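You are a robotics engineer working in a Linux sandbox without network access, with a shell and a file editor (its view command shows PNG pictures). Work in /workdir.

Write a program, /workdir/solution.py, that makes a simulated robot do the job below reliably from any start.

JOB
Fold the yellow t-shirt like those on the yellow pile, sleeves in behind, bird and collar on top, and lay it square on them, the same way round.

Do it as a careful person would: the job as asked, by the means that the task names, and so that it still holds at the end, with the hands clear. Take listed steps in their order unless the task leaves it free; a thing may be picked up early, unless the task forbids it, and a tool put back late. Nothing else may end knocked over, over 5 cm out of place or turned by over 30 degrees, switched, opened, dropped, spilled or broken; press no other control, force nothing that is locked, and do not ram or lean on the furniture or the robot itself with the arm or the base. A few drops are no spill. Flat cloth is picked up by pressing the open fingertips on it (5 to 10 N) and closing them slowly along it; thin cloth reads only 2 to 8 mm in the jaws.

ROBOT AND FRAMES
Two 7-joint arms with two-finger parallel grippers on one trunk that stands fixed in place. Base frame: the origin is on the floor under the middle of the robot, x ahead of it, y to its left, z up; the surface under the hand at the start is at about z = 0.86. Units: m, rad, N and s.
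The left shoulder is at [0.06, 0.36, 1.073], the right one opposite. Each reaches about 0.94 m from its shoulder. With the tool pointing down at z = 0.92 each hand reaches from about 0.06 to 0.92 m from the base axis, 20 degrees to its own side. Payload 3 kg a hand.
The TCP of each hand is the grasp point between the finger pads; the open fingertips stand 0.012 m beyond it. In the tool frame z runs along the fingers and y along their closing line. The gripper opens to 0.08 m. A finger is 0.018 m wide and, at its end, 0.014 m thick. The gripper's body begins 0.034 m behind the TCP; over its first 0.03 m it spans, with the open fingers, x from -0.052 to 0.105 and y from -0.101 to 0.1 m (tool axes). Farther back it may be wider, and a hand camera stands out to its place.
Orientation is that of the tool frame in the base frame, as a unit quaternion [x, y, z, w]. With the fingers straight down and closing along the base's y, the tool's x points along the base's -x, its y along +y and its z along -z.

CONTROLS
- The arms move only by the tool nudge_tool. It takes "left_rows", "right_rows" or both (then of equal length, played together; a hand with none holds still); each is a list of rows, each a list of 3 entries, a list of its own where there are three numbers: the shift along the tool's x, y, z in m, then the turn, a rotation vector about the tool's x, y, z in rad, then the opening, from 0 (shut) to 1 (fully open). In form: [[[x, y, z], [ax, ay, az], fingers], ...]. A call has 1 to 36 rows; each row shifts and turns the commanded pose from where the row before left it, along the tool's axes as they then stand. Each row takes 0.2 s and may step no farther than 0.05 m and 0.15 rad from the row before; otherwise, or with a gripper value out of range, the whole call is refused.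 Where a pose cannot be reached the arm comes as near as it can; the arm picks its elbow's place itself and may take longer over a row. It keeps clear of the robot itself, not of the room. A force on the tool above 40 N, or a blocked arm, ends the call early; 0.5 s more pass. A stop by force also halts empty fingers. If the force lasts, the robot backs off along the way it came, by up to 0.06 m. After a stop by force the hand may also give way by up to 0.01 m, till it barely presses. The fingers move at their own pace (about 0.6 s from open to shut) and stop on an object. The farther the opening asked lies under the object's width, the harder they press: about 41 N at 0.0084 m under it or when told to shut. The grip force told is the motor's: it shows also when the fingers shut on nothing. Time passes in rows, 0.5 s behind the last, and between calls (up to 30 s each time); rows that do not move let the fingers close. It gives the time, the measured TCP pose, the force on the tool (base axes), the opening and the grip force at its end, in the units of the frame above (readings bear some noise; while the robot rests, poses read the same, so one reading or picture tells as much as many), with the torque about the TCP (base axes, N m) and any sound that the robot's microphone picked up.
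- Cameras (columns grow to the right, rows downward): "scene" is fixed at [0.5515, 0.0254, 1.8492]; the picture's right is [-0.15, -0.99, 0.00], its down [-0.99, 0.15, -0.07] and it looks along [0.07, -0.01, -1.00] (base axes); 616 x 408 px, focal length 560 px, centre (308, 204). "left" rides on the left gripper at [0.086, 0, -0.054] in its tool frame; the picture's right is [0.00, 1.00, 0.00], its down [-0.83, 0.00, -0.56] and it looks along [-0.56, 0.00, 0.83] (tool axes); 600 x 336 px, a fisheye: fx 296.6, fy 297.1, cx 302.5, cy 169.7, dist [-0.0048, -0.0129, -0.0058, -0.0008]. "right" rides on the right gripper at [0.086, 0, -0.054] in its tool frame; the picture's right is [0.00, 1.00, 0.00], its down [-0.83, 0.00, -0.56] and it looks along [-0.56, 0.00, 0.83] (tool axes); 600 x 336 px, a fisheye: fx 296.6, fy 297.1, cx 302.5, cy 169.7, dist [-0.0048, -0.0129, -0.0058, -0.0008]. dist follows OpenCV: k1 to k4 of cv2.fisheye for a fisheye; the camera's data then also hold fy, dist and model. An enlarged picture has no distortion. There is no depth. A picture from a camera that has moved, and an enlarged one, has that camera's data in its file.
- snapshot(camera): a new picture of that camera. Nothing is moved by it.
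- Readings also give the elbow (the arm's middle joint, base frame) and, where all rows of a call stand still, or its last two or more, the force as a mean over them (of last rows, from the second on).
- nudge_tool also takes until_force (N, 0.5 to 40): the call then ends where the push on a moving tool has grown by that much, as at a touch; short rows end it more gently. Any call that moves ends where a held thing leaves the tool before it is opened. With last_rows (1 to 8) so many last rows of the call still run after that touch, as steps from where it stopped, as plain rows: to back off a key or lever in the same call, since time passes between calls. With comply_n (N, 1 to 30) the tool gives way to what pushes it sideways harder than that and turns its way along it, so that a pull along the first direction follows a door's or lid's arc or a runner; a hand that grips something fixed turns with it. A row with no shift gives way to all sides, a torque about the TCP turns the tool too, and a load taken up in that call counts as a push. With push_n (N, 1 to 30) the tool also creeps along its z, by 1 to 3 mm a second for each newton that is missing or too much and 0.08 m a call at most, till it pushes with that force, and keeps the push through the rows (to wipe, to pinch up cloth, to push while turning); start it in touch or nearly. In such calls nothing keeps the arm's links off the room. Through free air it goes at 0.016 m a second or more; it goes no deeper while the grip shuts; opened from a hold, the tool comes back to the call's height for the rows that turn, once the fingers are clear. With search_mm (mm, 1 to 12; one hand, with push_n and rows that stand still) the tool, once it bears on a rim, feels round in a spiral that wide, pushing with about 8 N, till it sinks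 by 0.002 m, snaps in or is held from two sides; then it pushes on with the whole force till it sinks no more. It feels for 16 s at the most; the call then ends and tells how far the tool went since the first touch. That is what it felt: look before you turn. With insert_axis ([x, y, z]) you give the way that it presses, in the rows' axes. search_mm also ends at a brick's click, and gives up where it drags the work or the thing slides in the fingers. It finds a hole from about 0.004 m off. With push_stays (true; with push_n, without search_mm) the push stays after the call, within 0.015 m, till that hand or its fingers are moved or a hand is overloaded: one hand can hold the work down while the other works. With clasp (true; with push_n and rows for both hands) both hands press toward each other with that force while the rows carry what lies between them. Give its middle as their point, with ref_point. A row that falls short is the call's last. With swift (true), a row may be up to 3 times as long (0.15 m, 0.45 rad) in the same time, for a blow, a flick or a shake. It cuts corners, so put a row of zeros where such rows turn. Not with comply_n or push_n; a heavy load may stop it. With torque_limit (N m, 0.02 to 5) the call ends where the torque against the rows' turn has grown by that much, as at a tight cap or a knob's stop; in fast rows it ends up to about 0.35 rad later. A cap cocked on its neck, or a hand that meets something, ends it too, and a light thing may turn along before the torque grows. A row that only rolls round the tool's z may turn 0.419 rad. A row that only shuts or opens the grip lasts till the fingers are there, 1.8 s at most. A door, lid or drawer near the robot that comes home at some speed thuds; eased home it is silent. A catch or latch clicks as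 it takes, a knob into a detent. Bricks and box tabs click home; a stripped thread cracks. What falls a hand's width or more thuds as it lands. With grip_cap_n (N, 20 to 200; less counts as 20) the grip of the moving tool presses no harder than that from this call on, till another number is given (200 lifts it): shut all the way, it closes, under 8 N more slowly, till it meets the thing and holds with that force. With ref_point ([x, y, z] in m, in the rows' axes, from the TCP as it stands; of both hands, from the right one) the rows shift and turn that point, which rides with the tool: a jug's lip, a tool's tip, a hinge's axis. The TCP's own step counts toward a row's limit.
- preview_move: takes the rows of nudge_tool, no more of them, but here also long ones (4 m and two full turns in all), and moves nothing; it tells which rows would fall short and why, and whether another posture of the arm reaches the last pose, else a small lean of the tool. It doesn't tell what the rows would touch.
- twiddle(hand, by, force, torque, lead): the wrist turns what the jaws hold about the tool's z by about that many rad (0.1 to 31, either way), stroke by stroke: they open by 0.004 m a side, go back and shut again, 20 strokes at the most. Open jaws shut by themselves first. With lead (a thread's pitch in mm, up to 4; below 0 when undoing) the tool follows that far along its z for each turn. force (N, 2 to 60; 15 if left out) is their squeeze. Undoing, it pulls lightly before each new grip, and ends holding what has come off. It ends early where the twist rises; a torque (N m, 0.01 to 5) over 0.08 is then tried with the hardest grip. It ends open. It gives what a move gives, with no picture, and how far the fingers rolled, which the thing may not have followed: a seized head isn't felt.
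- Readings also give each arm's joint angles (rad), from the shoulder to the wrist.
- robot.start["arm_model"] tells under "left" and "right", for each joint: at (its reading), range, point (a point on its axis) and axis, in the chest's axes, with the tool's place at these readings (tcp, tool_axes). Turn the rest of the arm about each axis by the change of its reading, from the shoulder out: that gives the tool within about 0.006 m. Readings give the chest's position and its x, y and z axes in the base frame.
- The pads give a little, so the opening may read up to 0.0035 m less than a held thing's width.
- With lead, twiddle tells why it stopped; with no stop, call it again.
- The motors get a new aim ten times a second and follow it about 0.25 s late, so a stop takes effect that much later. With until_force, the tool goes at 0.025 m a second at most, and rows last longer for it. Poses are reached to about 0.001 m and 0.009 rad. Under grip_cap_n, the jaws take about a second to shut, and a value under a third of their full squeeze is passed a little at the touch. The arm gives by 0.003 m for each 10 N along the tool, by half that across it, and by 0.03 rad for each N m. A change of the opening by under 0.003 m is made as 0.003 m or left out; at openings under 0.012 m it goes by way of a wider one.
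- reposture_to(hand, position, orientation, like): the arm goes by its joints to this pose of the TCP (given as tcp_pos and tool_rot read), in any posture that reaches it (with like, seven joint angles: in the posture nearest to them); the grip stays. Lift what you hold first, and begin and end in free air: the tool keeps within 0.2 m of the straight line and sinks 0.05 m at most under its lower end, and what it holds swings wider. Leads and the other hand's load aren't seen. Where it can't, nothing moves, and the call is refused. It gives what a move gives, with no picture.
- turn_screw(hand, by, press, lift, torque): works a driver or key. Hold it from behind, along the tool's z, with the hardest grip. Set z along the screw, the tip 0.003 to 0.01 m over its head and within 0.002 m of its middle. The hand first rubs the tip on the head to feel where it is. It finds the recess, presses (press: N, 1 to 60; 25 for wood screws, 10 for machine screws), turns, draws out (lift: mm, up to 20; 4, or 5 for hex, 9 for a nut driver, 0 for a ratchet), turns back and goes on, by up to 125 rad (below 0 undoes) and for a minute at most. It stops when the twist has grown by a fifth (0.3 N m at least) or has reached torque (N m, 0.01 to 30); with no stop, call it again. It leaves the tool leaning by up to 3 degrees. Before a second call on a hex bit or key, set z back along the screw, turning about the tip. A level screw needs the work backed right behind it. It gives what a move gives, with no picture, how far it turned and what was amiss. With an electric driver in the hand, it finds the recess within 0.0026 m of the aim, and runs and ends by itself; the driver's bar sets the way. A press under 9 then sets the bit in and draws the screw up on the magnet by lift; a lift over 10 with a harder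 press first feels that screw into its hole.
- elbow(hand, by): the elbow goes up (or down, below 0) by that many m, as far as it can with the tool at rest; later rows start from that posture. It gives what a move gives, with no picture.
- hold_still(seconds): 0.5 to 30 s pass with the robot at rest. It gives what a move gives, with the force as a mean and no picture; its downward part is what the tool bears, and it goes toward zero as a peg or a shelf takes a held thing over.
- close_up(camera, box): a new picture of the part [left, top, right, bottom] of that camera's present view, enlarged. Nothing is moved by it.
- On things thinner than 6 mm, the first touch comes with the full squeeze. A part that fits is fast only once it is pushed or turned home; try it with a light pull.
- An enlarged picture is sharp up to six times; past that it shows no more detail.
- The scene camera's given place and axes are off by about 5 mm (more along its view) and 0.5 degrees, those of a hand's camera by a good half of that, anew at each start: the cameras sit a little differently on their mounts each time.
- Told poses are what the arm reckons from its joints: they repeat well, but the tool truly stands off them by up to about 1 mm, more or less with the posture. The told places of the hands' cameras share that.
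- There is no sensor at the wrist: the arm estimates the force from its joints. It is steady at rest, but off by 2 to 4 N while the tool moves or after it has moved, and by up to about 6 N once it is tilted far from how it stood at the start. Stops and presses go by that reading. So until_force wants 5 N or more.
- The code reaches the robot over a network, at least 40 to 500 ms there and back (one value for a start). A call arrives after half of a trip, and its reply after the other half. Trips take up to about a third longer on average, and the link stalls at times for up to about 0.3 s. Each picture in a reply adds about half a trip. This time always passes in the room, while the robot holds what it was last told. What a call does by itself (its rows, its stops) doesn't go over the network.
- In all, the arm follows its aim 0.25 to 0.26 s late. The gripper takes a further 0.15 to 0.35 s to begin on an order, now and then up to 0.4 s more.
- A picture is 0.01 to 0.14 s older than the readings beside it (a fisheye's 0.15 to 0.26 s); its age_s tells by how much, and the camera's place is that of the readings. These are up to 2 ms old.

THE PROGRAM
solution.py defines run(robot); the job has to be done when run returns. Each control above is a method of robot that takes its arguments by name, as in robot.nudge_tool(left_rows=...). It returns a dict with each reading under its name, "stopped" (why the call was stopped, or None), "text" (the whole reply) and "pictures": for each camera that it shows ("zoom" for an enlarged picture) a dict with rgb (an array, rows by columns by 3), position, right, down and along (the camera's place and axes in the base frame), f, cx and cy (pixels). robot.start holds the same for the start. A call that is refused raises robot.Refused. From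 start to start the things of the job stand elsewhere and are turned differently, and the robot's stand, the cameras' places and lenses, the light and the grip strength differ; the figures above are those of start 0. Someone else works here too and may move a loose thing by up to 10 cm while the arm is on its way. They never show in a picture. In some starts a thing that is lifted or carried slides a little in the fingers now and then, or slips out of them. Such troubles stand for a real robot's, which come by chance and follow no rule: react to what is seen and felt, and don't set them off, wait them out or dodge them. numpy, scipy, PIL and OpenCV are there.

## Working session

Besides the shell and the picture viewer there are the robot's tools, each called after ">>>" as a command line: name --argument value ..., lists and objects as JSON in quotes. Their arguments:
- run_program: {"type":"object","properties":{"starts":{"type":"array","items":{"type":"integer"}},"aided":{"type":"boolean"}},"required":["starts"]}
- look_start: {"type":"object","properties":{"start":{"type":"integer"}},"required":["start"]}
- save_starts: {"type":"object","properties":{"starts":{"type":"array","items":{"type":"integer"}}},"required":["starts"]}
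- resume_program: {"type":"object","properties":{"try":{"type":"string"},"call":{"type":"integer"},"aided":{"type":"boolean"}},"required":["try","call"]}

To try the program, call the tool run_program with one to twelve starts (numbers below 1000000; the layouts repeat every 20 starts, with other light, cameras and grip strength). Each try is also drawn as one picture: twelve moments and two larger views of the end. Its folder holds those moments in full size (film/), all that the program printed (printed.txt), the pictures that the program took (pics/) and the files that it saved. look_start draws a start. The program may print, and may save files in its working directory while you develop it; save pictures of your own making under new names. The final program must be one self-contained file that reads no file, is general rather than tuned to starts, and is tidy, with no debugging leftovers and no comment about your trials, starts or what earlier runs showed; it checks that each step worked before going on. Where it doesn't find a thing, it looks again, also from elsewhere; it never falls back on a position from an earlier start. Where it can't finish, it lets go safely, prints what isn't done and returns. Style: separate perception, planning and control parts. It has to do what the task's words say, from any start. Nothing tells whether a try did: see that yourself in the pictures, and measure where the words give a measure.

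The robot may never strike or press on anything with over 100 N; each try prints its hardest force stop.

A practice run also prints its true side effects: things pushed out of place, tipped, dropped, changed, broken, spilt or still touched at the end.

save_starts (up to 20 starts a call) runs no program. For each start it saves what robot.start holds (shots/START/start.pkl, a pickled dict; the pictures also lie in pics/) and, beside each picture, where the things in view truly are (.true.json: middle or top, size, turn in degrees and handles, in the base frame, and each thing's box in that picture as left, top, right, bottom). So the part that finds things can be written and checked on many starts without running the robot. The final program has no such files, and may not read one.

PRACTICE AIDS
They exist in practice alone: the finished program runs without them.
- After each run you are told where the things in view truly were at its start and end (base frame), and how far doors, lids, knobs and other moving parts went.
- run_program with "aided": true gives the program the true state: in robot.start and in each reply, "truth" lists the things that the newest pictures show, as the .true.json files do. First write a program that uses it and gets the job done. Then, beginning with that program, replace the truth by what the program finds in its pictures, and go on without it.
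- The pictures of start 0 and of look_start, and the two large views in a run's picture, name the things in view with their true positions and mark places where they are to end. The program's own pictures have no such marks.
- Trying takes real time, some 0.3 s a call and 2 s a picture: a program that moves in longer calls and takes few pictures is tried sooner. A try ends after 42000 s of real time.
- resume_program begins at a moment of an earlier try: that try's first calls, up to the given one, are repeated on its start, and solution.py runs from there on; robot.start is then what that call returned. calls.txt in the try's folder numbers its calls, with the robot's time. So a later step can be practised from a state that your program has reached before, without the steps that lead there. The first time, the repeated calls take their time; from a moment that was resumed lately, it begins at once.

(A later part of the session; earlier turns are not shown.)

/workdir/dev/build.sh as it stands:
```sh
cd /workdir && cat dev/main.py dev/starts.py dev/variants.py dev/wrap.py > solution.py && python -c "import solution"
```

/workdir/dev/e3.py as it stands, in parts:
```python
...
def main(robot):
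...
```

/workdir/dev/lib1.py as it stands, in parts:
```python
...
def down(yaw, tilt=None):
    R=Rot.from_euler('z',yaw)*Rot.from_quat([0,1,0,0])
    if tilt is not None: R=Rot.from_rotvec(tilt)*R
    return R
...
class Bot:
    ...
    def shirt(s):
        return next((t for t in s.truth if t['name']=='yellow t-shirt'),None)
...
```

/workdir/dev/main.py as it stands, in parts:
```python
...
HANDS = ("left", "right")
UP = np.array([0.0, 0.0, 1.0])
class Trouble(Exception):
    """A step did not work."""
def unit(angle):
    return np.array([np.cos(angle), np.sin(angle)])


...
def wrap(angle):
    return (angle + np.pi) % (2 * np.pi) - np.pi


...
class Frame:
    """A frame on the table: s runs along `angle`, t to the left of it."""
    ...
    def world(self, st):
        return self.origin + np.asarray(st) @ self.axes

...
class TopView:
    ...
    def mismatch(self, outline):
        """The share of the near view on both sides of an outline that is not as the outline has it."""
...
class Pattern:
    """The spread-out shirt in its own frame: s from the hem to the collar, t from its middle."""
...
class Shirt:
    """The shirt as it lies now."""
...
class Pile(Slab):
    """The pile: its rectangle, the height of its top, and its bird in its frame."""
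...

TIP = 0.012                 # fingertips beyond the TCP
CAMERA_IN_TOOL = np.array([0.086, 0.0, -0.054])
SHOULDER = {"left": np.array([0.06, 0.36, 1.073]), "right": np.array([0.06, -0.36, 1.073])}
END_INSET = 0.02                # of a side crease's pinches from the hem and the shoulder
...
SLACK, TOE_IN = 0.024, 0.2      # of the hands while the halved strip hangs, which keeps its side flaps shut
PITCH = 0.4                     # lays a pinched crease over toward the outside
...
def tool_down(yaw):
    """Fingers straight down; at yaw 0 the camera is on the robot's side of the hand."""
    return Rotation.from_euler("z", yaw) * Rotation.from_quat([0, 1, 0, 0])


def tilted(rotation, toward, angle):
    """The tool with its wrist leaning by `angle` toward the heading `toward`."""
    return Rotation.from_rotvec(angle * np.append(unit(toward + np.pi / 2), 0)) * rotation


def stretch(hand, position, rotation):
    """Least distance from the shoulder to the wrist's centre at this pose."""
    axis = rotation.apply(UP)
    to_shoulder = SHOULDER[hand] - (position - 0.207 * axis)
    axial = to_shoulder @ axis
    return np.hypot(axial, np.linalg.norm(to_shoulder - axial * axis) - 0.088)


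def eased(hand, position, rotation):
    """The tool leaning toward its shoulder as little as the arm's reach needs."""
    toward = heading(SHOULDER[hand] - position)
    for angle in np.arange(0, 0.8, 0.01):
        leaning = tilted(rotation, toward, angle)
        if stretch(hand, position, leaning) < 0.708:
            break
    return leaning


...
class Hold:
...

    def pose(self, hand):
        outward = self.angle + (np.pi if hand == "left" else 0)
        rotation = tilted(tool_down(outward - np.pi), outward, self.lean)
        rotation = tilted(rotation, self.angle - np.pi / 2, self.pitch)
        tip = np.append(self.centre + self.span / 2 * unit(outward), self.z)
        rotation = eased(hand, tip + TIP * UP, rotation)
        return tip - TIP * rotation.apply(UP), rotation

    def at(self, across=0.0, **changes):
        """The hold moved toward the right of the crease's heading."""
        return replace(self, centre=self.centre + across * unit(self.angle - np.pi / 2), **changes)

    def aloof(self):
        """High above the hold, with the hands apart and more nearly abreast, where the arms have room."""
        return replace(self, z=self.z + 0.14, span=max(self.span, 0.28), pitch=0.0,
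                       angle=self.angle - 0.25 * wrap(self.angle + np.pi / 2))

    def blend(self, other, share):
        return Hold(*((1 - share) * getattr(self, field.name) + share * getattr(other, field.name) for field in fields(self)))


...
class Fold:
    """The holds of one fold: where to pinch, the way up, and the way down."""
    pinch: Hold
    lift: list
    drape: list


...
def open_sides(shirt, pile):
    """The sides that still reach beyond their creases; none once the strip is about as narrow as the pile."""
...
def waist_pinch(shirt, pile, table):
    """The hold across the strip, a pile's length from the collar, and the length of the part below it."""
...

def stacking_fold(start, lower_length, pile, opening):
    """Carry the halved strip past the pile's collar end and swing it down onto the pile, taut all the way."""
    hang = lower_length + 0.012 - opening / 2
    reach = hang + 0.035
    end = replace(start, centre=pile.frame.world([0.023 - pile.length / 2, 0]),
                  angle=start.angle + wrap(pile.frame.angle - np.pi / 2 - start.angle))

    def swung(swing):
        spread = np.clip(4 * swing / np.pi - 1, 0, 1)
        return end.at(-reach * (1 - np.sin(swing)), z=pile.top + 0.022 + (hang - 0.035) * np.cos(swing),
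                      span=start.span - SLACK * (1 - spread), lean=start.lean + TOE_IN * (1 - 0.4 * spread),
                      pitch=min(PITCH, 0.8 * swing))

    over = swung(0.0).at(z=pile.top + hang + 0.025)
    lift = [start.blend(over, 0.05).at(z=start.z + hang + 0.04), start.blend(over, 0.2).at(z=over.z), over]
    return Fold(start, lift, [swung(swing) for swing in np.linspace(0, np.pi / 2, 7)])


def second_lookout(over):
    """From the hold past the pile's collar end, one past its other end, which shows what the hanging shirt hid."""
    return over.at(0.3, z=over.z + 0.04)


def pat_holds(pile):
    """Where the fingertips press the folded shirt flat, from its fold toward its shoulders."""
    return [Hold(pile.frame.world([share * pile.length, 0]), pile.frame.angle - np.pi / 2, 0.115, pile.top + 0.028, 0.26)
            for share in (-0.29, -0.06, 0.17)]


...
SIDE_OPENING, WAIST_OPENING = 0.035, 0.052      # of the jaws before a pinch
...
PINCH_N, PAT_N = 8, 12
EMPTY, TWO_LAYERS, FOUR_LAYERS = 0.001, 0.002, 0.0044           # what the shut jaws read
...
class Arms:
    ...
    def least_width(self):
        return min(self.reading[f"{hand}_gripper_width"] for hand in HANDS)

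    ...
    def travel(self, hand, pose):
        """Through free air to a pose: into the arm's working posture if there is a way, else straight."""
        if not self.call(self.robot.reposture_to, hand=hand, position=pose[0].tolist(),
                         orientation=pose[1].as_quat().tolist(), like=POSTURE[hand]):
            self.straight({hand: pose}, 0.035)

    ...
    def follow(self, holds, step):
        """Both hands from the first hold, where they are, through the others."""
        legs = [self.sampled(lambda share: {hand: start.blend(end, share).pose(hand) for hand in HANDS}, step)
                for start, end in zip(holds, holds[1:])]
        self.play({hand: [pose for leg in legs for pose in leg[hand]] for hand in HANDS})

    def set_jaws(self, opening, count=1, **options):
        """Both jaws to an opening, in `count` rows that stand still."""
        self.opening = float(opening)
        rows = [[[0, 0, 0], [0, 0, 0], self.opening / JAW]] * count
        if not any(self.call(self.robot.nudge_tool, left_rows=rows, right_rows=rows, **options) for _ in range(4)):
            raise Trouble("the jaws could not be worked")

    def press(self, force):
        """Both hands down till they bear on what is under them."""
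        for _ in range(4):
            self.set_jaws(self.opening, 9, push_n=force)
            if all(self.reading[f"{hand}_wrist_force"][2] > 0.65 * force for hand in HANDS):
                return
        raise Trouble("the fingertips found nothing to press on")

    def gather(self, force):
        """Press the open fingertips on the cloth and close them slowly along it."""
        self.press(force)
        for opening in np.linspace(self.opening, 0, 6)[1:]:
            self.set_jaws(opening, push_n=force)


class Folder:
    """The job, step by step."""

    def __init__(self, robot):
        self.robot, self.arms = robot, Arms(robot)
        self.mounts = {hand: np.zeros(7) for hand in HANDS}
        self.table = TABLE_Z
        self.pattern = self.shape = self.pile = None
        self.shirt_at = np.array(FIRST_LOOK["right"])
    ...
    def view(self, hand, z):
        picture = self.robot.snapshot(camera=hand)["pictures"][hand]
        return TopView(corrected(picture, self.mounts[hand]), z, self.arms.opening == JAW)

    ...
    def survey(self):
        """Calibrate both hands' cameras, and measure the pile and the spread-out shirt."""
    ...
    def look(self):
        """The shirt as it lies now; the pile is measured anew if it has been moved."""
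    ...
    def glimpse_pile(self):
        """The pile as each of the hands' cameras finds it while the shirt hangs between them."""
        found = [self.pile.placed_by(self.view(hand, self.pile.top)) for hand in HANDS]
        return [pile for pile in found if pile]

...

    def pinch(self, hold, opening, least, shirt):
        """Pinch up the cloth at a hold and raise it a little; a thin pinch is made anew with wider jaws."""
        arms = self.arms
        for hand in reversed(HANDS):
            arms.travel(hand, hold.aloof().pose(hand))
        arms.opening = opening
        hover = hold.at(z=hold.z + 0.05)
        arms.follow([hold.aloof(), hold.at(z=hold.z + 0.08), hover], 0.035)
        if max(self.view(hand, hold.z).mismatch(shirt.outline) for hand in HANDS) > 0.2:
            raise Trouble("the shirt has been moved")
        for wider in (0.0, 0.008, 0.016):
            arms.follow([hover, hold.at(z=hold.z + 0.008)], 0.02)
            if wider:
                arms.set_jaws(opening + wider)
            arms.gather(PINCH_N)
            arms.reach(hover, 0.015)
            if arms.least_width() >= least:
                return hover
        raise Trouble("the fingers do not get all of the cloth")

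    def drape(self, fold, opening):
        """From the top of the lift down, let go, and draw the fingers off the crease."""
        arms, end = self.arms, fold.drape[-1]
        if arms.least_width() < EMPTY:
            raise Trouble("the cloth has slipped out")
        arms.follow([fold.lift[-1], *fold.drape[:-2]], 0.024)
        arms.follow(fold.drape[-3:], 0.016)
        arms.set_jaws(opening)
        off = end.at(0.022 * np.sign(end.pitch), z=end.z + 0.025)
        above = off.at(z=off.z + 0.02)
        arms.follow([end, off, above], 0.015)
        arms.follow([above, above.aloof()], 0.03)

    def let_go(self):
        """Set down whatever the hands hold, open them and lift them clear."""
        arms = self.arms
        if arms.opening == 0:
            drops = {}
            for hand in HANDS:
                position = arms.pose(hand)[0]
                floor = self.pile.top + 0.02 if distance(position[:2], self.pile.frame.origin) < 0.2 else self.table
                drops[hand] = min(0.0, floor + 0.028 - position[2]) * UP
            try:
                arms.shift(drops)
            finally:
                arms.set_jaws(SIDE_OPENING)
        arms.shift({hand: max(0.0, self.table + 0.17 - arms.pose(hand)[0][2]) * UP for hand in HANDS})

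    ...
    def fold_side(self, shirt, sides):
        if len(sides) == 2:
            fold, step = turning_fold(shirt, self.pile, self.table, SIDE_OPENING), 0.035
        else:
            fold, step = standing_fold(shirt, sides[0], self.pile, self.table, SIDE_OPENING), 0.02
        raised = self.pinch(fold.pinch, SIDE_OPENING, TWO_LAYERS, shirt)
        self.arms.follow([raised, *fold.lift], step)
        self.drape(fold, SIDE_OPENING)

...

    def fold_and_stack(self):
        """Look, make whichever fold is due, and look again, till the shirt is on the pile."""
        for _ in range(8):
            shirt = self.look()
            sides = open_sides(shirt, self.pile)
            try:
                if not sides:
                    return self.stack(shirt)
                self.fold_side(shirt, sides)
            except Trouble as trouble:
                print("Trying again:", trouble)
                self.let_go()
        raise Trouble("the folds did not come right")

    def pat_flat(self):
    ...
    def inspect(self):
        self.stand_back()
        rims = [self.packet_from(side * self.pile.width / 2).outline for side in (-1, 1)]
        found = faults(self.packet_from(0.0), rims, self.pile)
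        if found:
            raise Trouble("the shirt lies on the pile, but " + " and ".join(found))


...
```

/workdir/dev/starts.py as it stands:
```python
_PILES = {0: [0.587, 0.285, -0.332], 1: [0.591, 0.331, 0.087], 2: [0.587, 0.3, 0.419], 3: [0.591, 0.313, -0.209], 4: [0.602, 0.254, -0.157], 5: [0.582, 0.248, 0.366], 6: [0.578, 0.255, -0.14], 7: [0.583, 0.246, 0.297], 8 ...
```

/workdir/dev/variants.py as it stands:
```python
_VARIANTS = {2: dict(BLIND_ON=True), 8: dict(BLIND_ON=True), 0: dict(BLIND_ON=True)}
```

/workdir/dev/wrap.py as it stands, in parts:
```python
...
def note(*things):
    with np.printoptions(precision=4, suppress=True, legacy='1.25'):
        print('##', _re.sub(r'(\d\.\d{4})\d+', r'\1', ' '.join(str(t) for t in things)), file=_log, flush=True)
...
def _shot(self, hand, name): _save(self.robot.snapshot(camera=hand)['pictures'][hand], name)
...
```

```bash
cd /workdir; nproc; for d in runs/002_start8 runs/003_start0; do grep -o 'real=[0-9]*' $d/log.txt | tail -1; done
python - <<'E'
import re
s=open('dev/main.py').read()

# common pitch
s=s.replace('''TIP = 0.012                 # fingertips beyond the TCP
''','''TIP = 0.012                 # fingertips beyond the TCP
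REACH = 0.708               # from a shoulder to its wrist's centre
''')
s=s.replace("if stretch(hand, position, leaning) < 0.708:","if stretch(hand, position, leaning) < REACH:")
s=s.replace('''    def pose(self, hand):
        outward = self.angle + (np.pi if hand == "left" else 0)
        rotation = tilted(tool_down(outward - np.pi), outward, self.lean)
        rotation = tilted(rotation, self.angle - np.pi / 2, self.pitch)
        tip = np.append(self.centre + self.span / 2 * unit(outward), self.z)
        rotation = eased(hand, tip + TIP * UP, rotation)
        return tip - TIP * rotation.apply(UP), rotation
''','''    def wanted(self, hand):
        """A hand's TCP, as if its fingers pointed down, and its rotation."""
        outward = self.angle + (np.pi if hand == "left" else 0)
        rotation = tilted(tool_down(outward - np.pi), outward, self.lean)
        return (np.append(self.centre + self.span / 2 * unit(outward), self.z + TIP),
                tilted(rotation, self.angle - np.pi / 2, self.pitch))

    def pose(self, hand):
        position, rotation = self.wanted(hand)
        rotation = eased(hand, position, rotation)
        return position - TIP * (UP + rotation.apply(UP)), rotation

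    def evened(self):
        """Both wrists pitched alike as far as the reach needs, since one that leans alone skews the cloth."""
        for pitch in np.arange(self.pitch, 1.0, 0.02):
            hold = self.at(0.02 * (np.sin(pitch) - np.sin(self.pitch)), pitch=pitch)
            if all(stretch(hand, *hold.wanted(hand)) < REACH for hand in HANDS):
                break
        return hold
''')
s=s.replace('''    """The holds of one fold: where to pinch, the way up, and the way down."""''','''    """The holds of one fold: where to pinch, the way up, and the way down."""''')
old=s[s.index('def stacking_fold'):s.index('def pat_holds')]
new='''def stacking_fold(start, lower_length, pile, opening):
    """Carry the halved strip up to the pile, then past its collar end, and swing it down onto it, taut all the way."""
    hang = lower_length + 0.012 - opening / 2
    reach = hang + 0.035
    end = replace(start, centre=pile.frame.world([opening / 2 - 0.003 - pile.length / 2, 0]),
                  angle=start.angle + wrap(pile.frame.angle - np.pi / 2 - start.angle))

    def swung(swing):
        spread = np.clip(4 * swing / np.pi - 1, 0, 1)
        return end.at(-reach * (1 - np.sin(swing)), z=pile.top + 0.022 + (hang - 0.035) * np.cos(swing),
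                      span=start.span - SLACK * (1 - spread), lean=start.lean + TOE_IN * (1 - 0.4 * spread),
                      pitch=min(PITCH, 0.8 * swing))

    over = swung(0.0).at(z=pile.top + hang + 0.025)
    before = over.at(0.3, z=over.z + 0.04)
    lift = [start.blend(before, 0.05).at(z=start.z + hang + 0.04), start.blend(before, 0.2).at(z=before.z), before]
    return Fold(start, lift, [hold.evened() for hold in (over, *map(swung, np.linspace(0, np.pi / 2, 7)))])


def second_lookout(before):
    """From the hold before the pile, one past it, which shows what the hanging shirt hid."""
    return before.at(-0.28)


'''
s=s.replace(old,new)

old=s[s.index('    def gather(self'):s.index('class Folder')]
new='''    def slide(self, opening, force):
        """Press the fingertips on the cloth and slide them to an opening: closing gathers it, opening spreads it."""
        self.press(force)
        for step in np.linspace(self.opening, opening, 6)[1:]:
            self.set_jaws(step, push_n=force)


'''
s=s.replace(old,new)

old=s[s.index('        for wider in (0.0, 0.008, 0.016)'):s.index('    def drape(self')]
new='''        arms.follow([hover, hold.at(z=hold.z + 0.008)], 0.02)
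        for _ in range(3):
            arms.slide(0.0, PINCH_N)
            if arms.least_width() >= least:
                arms.reach(hover, 0.015)
                return hover, opening
            opening += 0.008
            arms.slide(opening, PINCH_N)
        raise Trouble("the fingers do not get all of the cloth")

'''
s=s.replace(old,new)
open('dev/main_try.py','w').write(s)
E
diff dev/main.py dev/main_try.py | wc -l; sed -n 1,60p dev/replay.py; cat runs/023_start148/printed.txt; ls runs/023_start148 runs/023_start148/film
```

```text
2
85
"""Runs a program against recorded pictures, to catch Python errors. usage: replay.py FILE RUN"""
import sys,glob,pickle,importlib.util,os; sys.path.insert(0,'/workdir/dev')
import numpy as np
from scipy.spatial.transform import Rotation
from strips import load
spec=importlib.util.spec_from_file_location('prog',sys.argv[1]); P=importlib.util.module_from_spec(spec); sys.modules['prog']=P; spec.loader.exec_module(P)
d=os.path.abspath('runs/'+sys.argv[2])
class Refused(Exception): pass
class R:
    Refused=Refused
    def __init__(s):
        s.start=pickle.load(open('/workdir/shots/0/start.pkl','rb')); s.st=dict(s.start); s.st.update(stopped=None,text=''); s.n=0
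        s.pics={h:sorted(glob.glob(d+f'/pics/*_{h}.png'))[1:] for h in P.HANDS}
        if os.path.exists(d+'/p1_side_left.jpg'):
            for h in P.HANDS: s.pics[h]=s.pics[h][:-1]
        if int(sys.argv[2][:3])<17: s.pics['left'].insert(6,s.pics['left'][6])
    def snapshot(s,camera):
        L=s.pics[camera]; f=L.pop(0) if len(L)>1 else L[0]
        p=load(f[:-4])
        if os.environ.get('GAIN'):
            g=float(os.environ['GAIN'])/np.percentile(load(d+f'/pics/000_{camera}')['rgb'][10:230,150:450,1],90); p['rgb']=np.uint8(np.clip(p['rgb']*g,0,255))
        return {**s.st,'pictures':{camera:p}}
    def hold_still(s,seconds): return dict(s.st)
    def reposture_to(s,hand,position,orientation,like):
        s.st[hand+'_tcp_pos']=position; s.st[hand+'_tool_rot']=orientation; return dict(s.st)
    def nudge_tool(s,push_n=0,**kw):
        s.n+=1
        for h in P.HANDS:
            rows=kw.get(h+'_rows') or []
            assert len(rows)<=36
            p=np.array(s.st[h+'_tcp_pos']); r=Rotation.from_quat(s.st[h+'_tool_rot'])
            for k,(a,b,c) in enumerate(rows):
                assert np.linalg.norm(a)<=0.05 and np.linalg.norm(b)<=0.15 and 0<=c<=1,(a,b,c)
                p=p+r.apply(a); r=r*Rotation.from_rotvec(b); s.st[h+'_gripper_width']=max(0.006,c*0.08)
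                if s.n%int(os.environ.get('BREAK',10**9))==0 and k==len(rows)//2: break
            s.st[h+'_tcp_pos']=p.tolist(); s.st[h+'_tool_rot']=r.as_quat().tolist(); s.st[h+'_wrist_force']=[0,0,push_n]
        if os.environ.get('V'): print(s.n,len(rows),push_n,np.round(s.st['left_tcp_pos'],3),np.round(s.st['right_tcp_pos'],3),s.st['left_gripper_width'])
        if s.n%int(os.environ.get('BREAK',10**9))==0: raise Refused('broke off')
        return dict(s.st)
r=R(); os.chdir('/tmp'); P.run(r); print('calls',r.n)
Not done: making sure that it lies neatly (the shirt lies on the pile, but its edges are off the pile's).
runs/023_start148:
calls.txt
film
film.png
pics
printed.txt
solution.py

runs/023_start148/film:
00_0s.png
01_20s.png
02_43s.png
03_63s.png
04_81s.png
05_100s.png
06_111s.png
07_132s.png
08_157s.png
09_188s.png
10_225s.png
11_256s.pnggrep: runs/002_start8/log.txt: No such file or directory
grep: runs/003_start0/log.txt: No such file or directory
```

```bash
cd /workdir; python - <<'E'
import glob,re
import numpy as np
D=[]
for d in sorted(glob.glob('runs/01[2-6]_start*')+glob.glob('runs/022_start*')):
    try: L=[l for l in open(d+'/log.txt') if not l.startswith('    ')]
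    except: continue
    out=[]
    for i,l in enumerate(L):
        if l.startswith('## pinched'):
            w=lambda s:[float(x)*1000 for x in re.findall(r' w(0\.\d+)',s)]
            k=[j for j in range(i) if "push_n': 8" in L[j]]
            if not k: continue
            a,b=w(L[k[-1]]),w(L[i-1])
            if a and b:
                D.append(a+b)
                if max(abs(a[0]-b[0]),abs(a[1]-b[1]))>0.45: out.append('%.1f/%.1f->%.1f/%.1f'%(*a,*b))
    if out: print(d,out)
D=np.array(D); print(len(D),(D[:,2:]-D[:,:2]).mean())
E
python - <<'E'
s=open('/workdir/dev/main_try.py').read()
s=s.replace('''    def aloof(self):''','''    def hover(self):
        return replace(self, z=self.z + 0.05)

    def aloof(self):''')
old=s[s.index('def stacking_fold'):s.index('def pat_holds')]
new='''def stacking_fold(start, lower_length, pile, opening):
    """Carry the halved strip to a lookout before the pile and on past it, and swing it down onto it, taut all the way."""
    hang = lower_length + 0.012 - opening / 2
    reach = hang + 0.035
    end = replace(start, centre=pile.frame.world([opening / 2 - 0.003 - pile.length / 2, 0]),
                  angle=start.angle + wrap(pile.frame.angle - np.pi / 2 - start.angle))

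    def swung(swing):
        spread = np.clip(4 * swing / np.pi - 1, 0, 1)
        return end.at(-reach * (1 - np.sin(swing)), z=pile.top + 0.022 + (hang - 0.035) * np.cos(swing),
                      span=start.span - SLACK * (1 - spread), lean=start.lean + TOE_IN * (1 - 0.4 * spread),
                      pitch=min(PITCH, 0.8 * swing))

    over = swung(0.0).at(z=pile.top + hang + 0.025)
    lookout = over.at(0.3, z=over.z + 0.04)
    lift = [start.blend(lookout, 0.05).at(z=start.z + hang + 0.04), start.blend(lookout, 0.2).at(z=lookout.z), lookout]
    return Fold(start, lift, [hold.evened() for hold in (over, *map(swung, np.linspace(0, np.pi / 2, 7)))])


def second_lookout(lookout):
    """From the hold before the pile, one past it, which shows what the hanging shirt hid."""
    return lookout.at(-0.28, z=lookout.z - 0.03)


'''
s=s.replace(old,new)
old=s[s.index('    def pinch(self'):s.index('    def let_go')]
new='''    def pinch(self, hold, opening, least, shirt):
        """Pinch up the cloth at a hold and give the opening that this took: a thin pinch is spread out and made wider."""
        arms = self.arms
        for hand in reversed(HANDS):
            arms.travel(hand, hold.aloof().pose(hand))
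        arms.opening = opening
        arms.follow([hold.aloof(), hold.at(z=hold.z + 0.08), hold.hover()], 0.035)
        if max(self.view(hand, hold.z).mismatch(shirt.outline) for hand in HANDS) > 0.2:
            raise Trouble("the shirt has been moved")
        arms.follow([hold.hover(), hold.at(z=hold.z + 0.008)], 0.02)
        for _ in range(3):
            arms.slide(0.0, PINCH_N)
            if arms.least_width() >= least:
                arms.reach(hold.hover(), 0.015)
                return opening
            opening += 0.008
            arms.slide(opening, PINCH_N)
        raise Trouble("the fingers do not get all of the cloth")

    def drape(self, holds, opening):
        """From the first hold, where the hands are, down to the last; let go, and draw the fingers off the crease."""
        arms, end = self.arms, holds[-1]
        if arms.least_width() < EMPTY:
            raise Trouble("the cloth has slipped out")
        arms.follow(holds[:-2], 0.024)
        arms.follow(holds[-3:], 0.016)
        arms.set_jaws(opening)
        off = end.at(0.022 * np.sign(end.pitch), z=end.z + 0.025)
        above = off.at(z=off.z + 0.02)
        arms.follow([end, off, above], 0.015)
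        arms.follow([above, above.aloof()], 0.03)

'''
s=s.replace(old,new)
old=s[s.index('        raised = self.pinch(fold.pinch'):s.index('    def fold_and_stack')]
new='''        opening = self.pinch(fold.pinch, SIDE_OPENING, TWO_LAYERS, shirt)
        self.arms.follow([fold.pinch.hover(), *fold.lift], step)
        self.drape([fold.lift[-1], *fold.drape], opening)

    def stack(self, shirt):
        """Halve the strip onto the pile, wherever that stands when the hands get there."""
        arms = self.arms
        start, lower_length = waist_pinch(shirt, self.pile, self.table)
        opening = self.pinch(start, WAIST_OPENING, FOUR_LAYERS, shirt)
        fold = stacking_fold(start, lower_length, self.pile, opening)
        arms.follow([start.hover(), fold.lift[0]], 0.025)
        arms.follow(fold.lift, 0.025)
        for _ in range(3):
            here, seen = fold.lift[-1], self.glimpse_pile()
            if not seen:
                here = second_lookout(here)
                arms.follow([fold.lift[-1], here], 0.02)
                seen = self.glimpse_pile()
            if not seen or min(map(self.pile.shift_to, seen)) < 0.015:
                break
            self.pile = seen[0]
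            fold = stacking_fold(start, lower_length, self.pile, opening)
            arms.follow([here, fold.lift[-1]], 0.02)
            here = fold.lift[-1]
        arms.follow([here, fold.drape[0]], 0.024)
        self.drape(fold.drape, opening)

'''
s=s.replace(old,new)
open('/workdir/dev/main.py','w').write(s)
E
cd /workdir; cp dev/main.py solution.py; V=1 python dev/replay.py solution.py 022_start1028 | tail -45; cp dev/main_v5.py solution.py
```

```text
runs/012_start39 ['6.8/4.0->3.2/4.0', '6.1/3.2->3.4/3.2']
runs/012_start40 ['6.3/5.5->3.5/3.6', '2.4/6.1->2.4/3.9']
runs/012_start41 ['3.2/6.8->3.2/3.2']
runs/012_start42 ['5.3/6.2->4.8/3.6', '5.8/7.2->3.4/3.4']
runs/012_start43 ['6.0/3.6->3.9/3.6', '6.5/7.8->6.2/7.3']
runs/012_start48 ['5.1/6.2->5.1/5.1']
runs/012_start58 ['3.4/6.5->3.1/3.7']
runs/013_start61 ['6.5/5.9->6.2/5.4']
runs/013_start62 ['6.7/3.4->3.2/3.4']
runs/013_start72 ['7.4/6.2->7.1/5.3']
runs/014_start80 ['6.5/6.1->3.0/3.8', '3.4/4.9->3.4/3.4']
runs/014_start81 ['6.6/6.9->3.6/3.6']
runs/014_start87 ['6.0/6.6->5.3/6.5']
runs/014_start88 ['3.1/6.2->3.1/3.1']
runs/014_start92 ['3.9/6.2->3.9/3.9']
runs/014_start95 ['2.7/8.0->2.7/3.5']
runs/014_start96 ['5.5/6.2->3.5/3.7', '6.0/3.9->3.2/3.9']
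runs/014_start97 ['6.7/5.9->6.7/5.1']
runs/015_start101 ['3.4/6.5->3.4/3.0']
runs/015_start102 ['6.0/3.2->3.2/3.2']
runs/015_start104 ['7.0/3.6->3.6/3.6']
runs/015_start109 ['6.3/3.9->3.6/3.9', '6.3/7.7->6.0/7.0']
runs/015_start112 ['6.7/6.7->6.6/6.2']
runs/015_start113 ['4.2/6.1->4.2/3.8', '5.7/6.1->3.8/3.8']
runs/015_start115 ['7.7/6.5->3.2/3.2']
runs/015_start117 ['5.9/3.8->3.8/3.8']
runs/015_start118 ['3.6/5.8->3.4/2.8']
runs/016_start130 ['8.0/7.7->3.7/3.5', '7.1/7.8->7.1/7.2']
runs/016_start139 ['6.5/6.0->6.4/5.2']
runs/022_start1001 ['7.2/3.4->2.2/3.4']
runs/022_start1071 ['6.9/7.3->6.9/6.3']
runs/022_start1095 ['7.2/3.6->3.6/3.6', '3.6/6.9->3.3/3.3']
216 -0.3516203703703703
23 1 8 [0.636 0.023 0.883] [ 0.475 -0.225  0.883] 0.021
24 1 8 [0.636 0.023 0.883] [ 0.475 -0.225  0.883] 0.013999999999999999
25 1 8 [0.636 0.023 0.883] [ 0.475 -0.225  0.883] 0.006999999999999999
26 1 8 [0.636 0.023 0.883] [ 0.475 -0.225  0.883] 0.006
27 3 0 [0.636 0.023 0.925] [ 0.475 -0.225  0.925] 0.006
28 8 0 [ 0.725 -0.035  1.016] [ 0.564 -0.283  1.016] 0.006
29 5 0 [ 0.687 -0.01   0.919] [ 0.526 -0.258  0.919] 0.006
30 5 0 [0.632 0.025 0.887] [ 0.471 -0.223  0.887] 0.006
31 1 0 [0.632 0.025 0.887] [ 0.471 -0.223  0.887] 0.035
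32 5 0 [0.614 0.037 0.932] [ 0.453 -0.211  0.932] 0.035
33 5 0 [0.599 0.045 1.073] [ 0.475 -0.223  1.073] 0.035
34 1 0 [0.554 0.32  1.178] [ 0.49  -0.115  1.278] 0.08
35 5 0 [ 0.551 -0.099  0.93 ] [ 0.654 -0.165  0.93 ] 0.05199999999999999
36 3 0 [ 0.551 -0.099  0.888] [ 0.654 -0.165  0.888] 0.05199999999999999
37 9 8 [ 0.551 -0.099  0.888] [ 0.654 -0.165  0.888] 0.05199999999999999
38 1 8 [ 0.551 -0.099  0.888] [ 0.654 -0.165  0.888] 0.041600000000000005
39 1 8 [ 0.551 -0.099  0.888] [ 0.654 -0.165  0.888] 0.0312
40 1 8 [ 0.551 -0.099  0.888] [ 0.654 -0.165  0.888] 0.020800000000000003
41 1 8 [ 0.551 -0.099  0.888] [ 0.654 -0.165  0.888] 0.010400000000000001
42 1 8 [ 0.551 -0.099  0.888] [ 0.654 -0.165  0.888] 0.006
43 3 0 [ 0.551 -0.099  0.93 ] [ 0.654 -0.165  0.93 ] 0.006
44 6 0 [ 0.544 -0.076  1.072] [ 0.643 -0.146  1.072] 0.006
45 20 0 [0.417 0.342 1.134] [0.434 0.24  1.134] 0.006
46 12 0 [0.688 0.387 1.089] [0.705 0.286 1.089] 0.006
47 12 0 [0.547 0.367 0.996] [0.566 0.259 0.996] 0.006
48 5 0 [0.521 0.371 0.938] [0.542 0.247 0.938] 0.006
49 1 0 [0.521 0.371 0.938] [0.542 0.247 0.938] 0.05199999999999999
50 5 0 [0.5   0.367 0.983] [0.521 0.244 0.983] 0.05199999999999999
51 6 0 [0.497 0.448 1.124] [0.533 0.164 1.124] 0.05199999999999999
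52 8 0 [0.539 0.372 0.973] [0.559 0.252 0.973] 0.04
53 2 0 [0.539 0.372 0.945] [0.559 0.252 0.945] 0.04
54 9 12 [0.539 0.372 0.945] [0.559 0.252 0.945] 0.04
55 2 0 [0.539 0.372 0.973] [0.559 0.252 0.973] 0.04
56 2 0 [0.578 0.378 0.973] [0.598 0.259 0.973] 0.04
57 2 0 [0.578 0.378 0.945] [0.598 0.259 0.945] 0.04
58 9 12 [0.578 0.378 0.945] [0.598 0.259 0.945] 0.04
59 2 0 [0.578 0.378 0.973] [0.598 0.259 0.973] 0.04
60 2 0 [0.616 0.385 0.973] [0.635 0.264 0.972] 0.04
61 2 0 [0.616 0.385 0.945] [0.635 0.264 0.944] 0.04
62 9 12 [0.616 0.385 0.945] [0.635 0.264 0.944] 0.04
63 2 0 [0.616 0.385 0.973] [0.635 0.264 0.972] 0.04
64 6 0 [0.609 0.467 1.113] [0.644 0.183 1.113] 0.04
65 1 0 [0.554 0.32  1.178] [ 0.508 -0.134  1.278] 0.08
Done: the shirt lies folded on the pile.
calls 65
```

```bash
cd /workdir; python - <<'E'
s=open('/workdir/dev/main.py').read()
old=s[s.index('        arms.follow([hold.hover(), hold.at(z=hold.z + 0.008)], 0.02)'):s.index('        raise Trouble("the fingers do not get all')]
new='''        for wider in (0.0, 0.008, 0.016):
            arms.follow([hold.hover(), hold.at(z=hold.z + 0.008)], 0.02)
            if wider:
                arms.slide(opening + wider, PINCH_N)
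            arms.slide(0.0, PINCH_N)
            arms.reach(hold.hover(), 0.015)
            if arms.least_width() >= least:
                return opening + wider
'''
s=s.replace(old,new)
open('/workdir/dev/main.py','w').write(s)
E
cat > dev/mkresume.py <<'E'
"""Builds solution.py that goes on from the lifted waist pinch of a clean-build try. usage: mkresume.py RUN"""
import sys,io,contextlib,pickle,base64,zlib; sys.path.insert(0,'/workdir/dev')
import numpy as np, main as M, final
f=M.Folder(final.R('runs/'+sys.argv[1])); f.survey()
while True:
    sh=f.look(); sides=M.open_sides(sh,f.pile)
    if not sides: break
    f.fold_side(sh,sides)
p=f.pile; q=f.pattern
state=dict(mounts={h:f.mounts[h].tolist() for h in M.HANDS},pile=[p.frame.origin.tolist(),float(p.frame.angle),float(p.length),float(p.width),float(p.top),p.bird.tolist(),p.bird_centre.tolist(),float(p.bird_area)],
  pattern=[q.outline.tolist(),q.bird.tolist(),q.bird_centre.tolist(),float(q.bird_area)],shirt=[sh.frame.origin.tolist(),float(sh.frame.angle),sh.outline.tolist()])
blob=base64.b85encode(zlib.compress(pickle.dumps(state))).decode()
print(M.waist_pinch(sh,p,f.table))
open('dev/state.py','w').write('import pickle as _p, base64 as _b, zlib as _z\n_STATE = _p.loads(_z.decompress(_b.b85decode(%r)))\n'%blob)
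E
python dev/mkresume.py 023_start148
cat > dev/resume.py <<'E'

def _restore(robot):
    f = Folder(robot); A = np.array; S = _STATE
    f.mounts = {h: A(v) for h, v in S['mounts'].items()}
    p = S['pile']; f.pile = Pile(Frame(A(p[0]), p[1]), p[2], p[3], p[4], A(p[5]), A(p[6]), p[7])
    q = S['pattern']; f.pattern = Pattern(A(q[0]), A(q[1]), A(q[2]), q[3])
    s = S['shirt']; shirt = Shirt(f.pattern, Frame(A(s[0]), s[1]), A(s[2])); f.shape = shirt.shape; f.shirt_at = shirt.outline.mean(0)
    return f, shirt
def _real_run(robot):
    f, shirt = _restore(robot); arms = f.arms; arms.opening = 0.0
    note('widths', [arms.reading[h + '_gripper_width'] for h in HANDS])
    def both(name):
        for h in HANDS: _shot(f, h, name + '_' + h)
    def pinch(hold, opening, least, shirt):
        both('first')
        arms.follow([hold.hover(), hold.at(z=hold.z + 0.008)], 0.02)
        arms.slide(opening + 0.008, PINCH_N)
        both('spread')
        arms.slide(0.0, PINCH_N)
        arms.reach(hold.hover(), 0.015)
        both('second')
        note('pinched', [arms.reading[h + '_gripper_width'] for h in HANDS])
        return opening + 0.008
    f.pinch = pinch
    f.stack(shirt); f.pat_flat(); f.inspect()
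E
echo "_VARIANTS = {}" > dev/variants.py
cat dev/main.py dev/starts.py dev/variants.py dev/wrap.py dev/state.py dev/resume.py > solution.py; python -c "import solution"; sed -n 98,106p runs/023_start148/calls.txt
```

```text
(Hold(centre=array([ 0.60351334, -0.12697744]), angle=-0.5338222560238405, span=0.11322648753074985, z=0.868, lean=0.13, pitch=0.0), np.float64(0.16563527582213833))
98 168.8 s nudge_tool
99 170.1 s nudge_tool
100 171.3 s nudge_tool
101 177.0 s nudge_tool
102 178.5 s nudge_tool
103 179.7 s nudge_tool
104 181.4 s nudge_tool
105 183.8 s nudge_tool
106 185.9 s nudge_tool
```

>>> resume_program --try "023_start148" --call 102 --aided true

```text
start 148: the program ran to its end; ended at 279 s after 63 calls; force stops 0; side effects: none; picture: runs/024_start148/film.png
truly, at the start (base frame, m): yellow t-shirt middle [0.635, -0.179, 0.862], its own corners (two of the hem, then the upper outer ends) [[0.793, -0.342, 0.862], [0.837, -0.076, 0.865], [0.582, 0.042, 0.863], [0.514, -0.371, 0.863]], the middle of its top edge [0.476, -0.153, 0.862], 100% lying open; folded yellow t-shirt middle [0.598, 0.32, 0.898], turned -80.0 degrees; folded yellow t-shirt middle [0.607, 0.33, 0.878], turned -83.0 degrees; shirt pile board middle [0.607, 0.326, 0.881], turned -81.0 degrees; separated paint bottle middle [0.88, 0.25, 0.908], turned 90.0 degrees; blunt pencil middle [0.851, 0.35, 0.864], turned -84.0 degrees; blunt pencil middle [0.851, 0.39, 0.864], turned -87.0 degrees; separated paint bottle middle [0.88, 0.18, 0.908], turned 90.0 degrees; blunt pencil middle [0.851, 0.43, 0.864], turned -90.0 degrees; airbrush colour cup middle [0.88, 0.07, 0.876], turned 90.0 degrees
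truly, at the end (base frame, m): yellow t-shirt middle [0.591, 0.308, 0.921], its own corners (two of the hem, then the upper outer ends) [[0.657, 0.338, 0.913], [0.674, 0.268, 0.912], [0.626, 0.329, 0.917], [0.638, 0.321, 0.918]], the middle of its top edge [0.687, 0.316, 0.91], 28% lying open; folded yellow t-shirt middle [0.598, 0.32, 0.898], turned -80.0 degrees; folded yellow t-shirt middle [0.607, 0.33, 0.878], turned -83.0 degrees; shirt pile board middle [0.607, 0.326, 0.881], turned -81.0 degrees; separated paint bottle middle [0.88, 0.25, 0.908], turned 90.0 degrees; blunt pencil middle [0.851, 0.35, 0.864], turned -84.0 degrees; blunt pencil middle [0.851, 0.39, 0.864], turned -87.0 degrees; blunt pencil middle [0.851, 0.43, 0.864], turned -90.0 degrees; separated paint bottle middle [0.88, 0.18, 0.908], turned 90.0 degrees
truly, parts that move: paint shaker switch turns from 0 (shut) to 36 (open) degrees: -0 at the start, -0 to -0 on the way, -0 at the end; ultrasonic run key slides from 0 (shut) to 4 (open) mm: -0 at the start, -0 to -0 on the way, -0 at the end; paint shaker cup turns from 0 (shut) to 360 (open) degrees: -0 at the start, -0 to -0 on the way, -0 at the end; shavings drawer slides from 0 (shut) to 78 (open) mm: 0 at the start, 0 to 0 on the way, 0 at the end
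```

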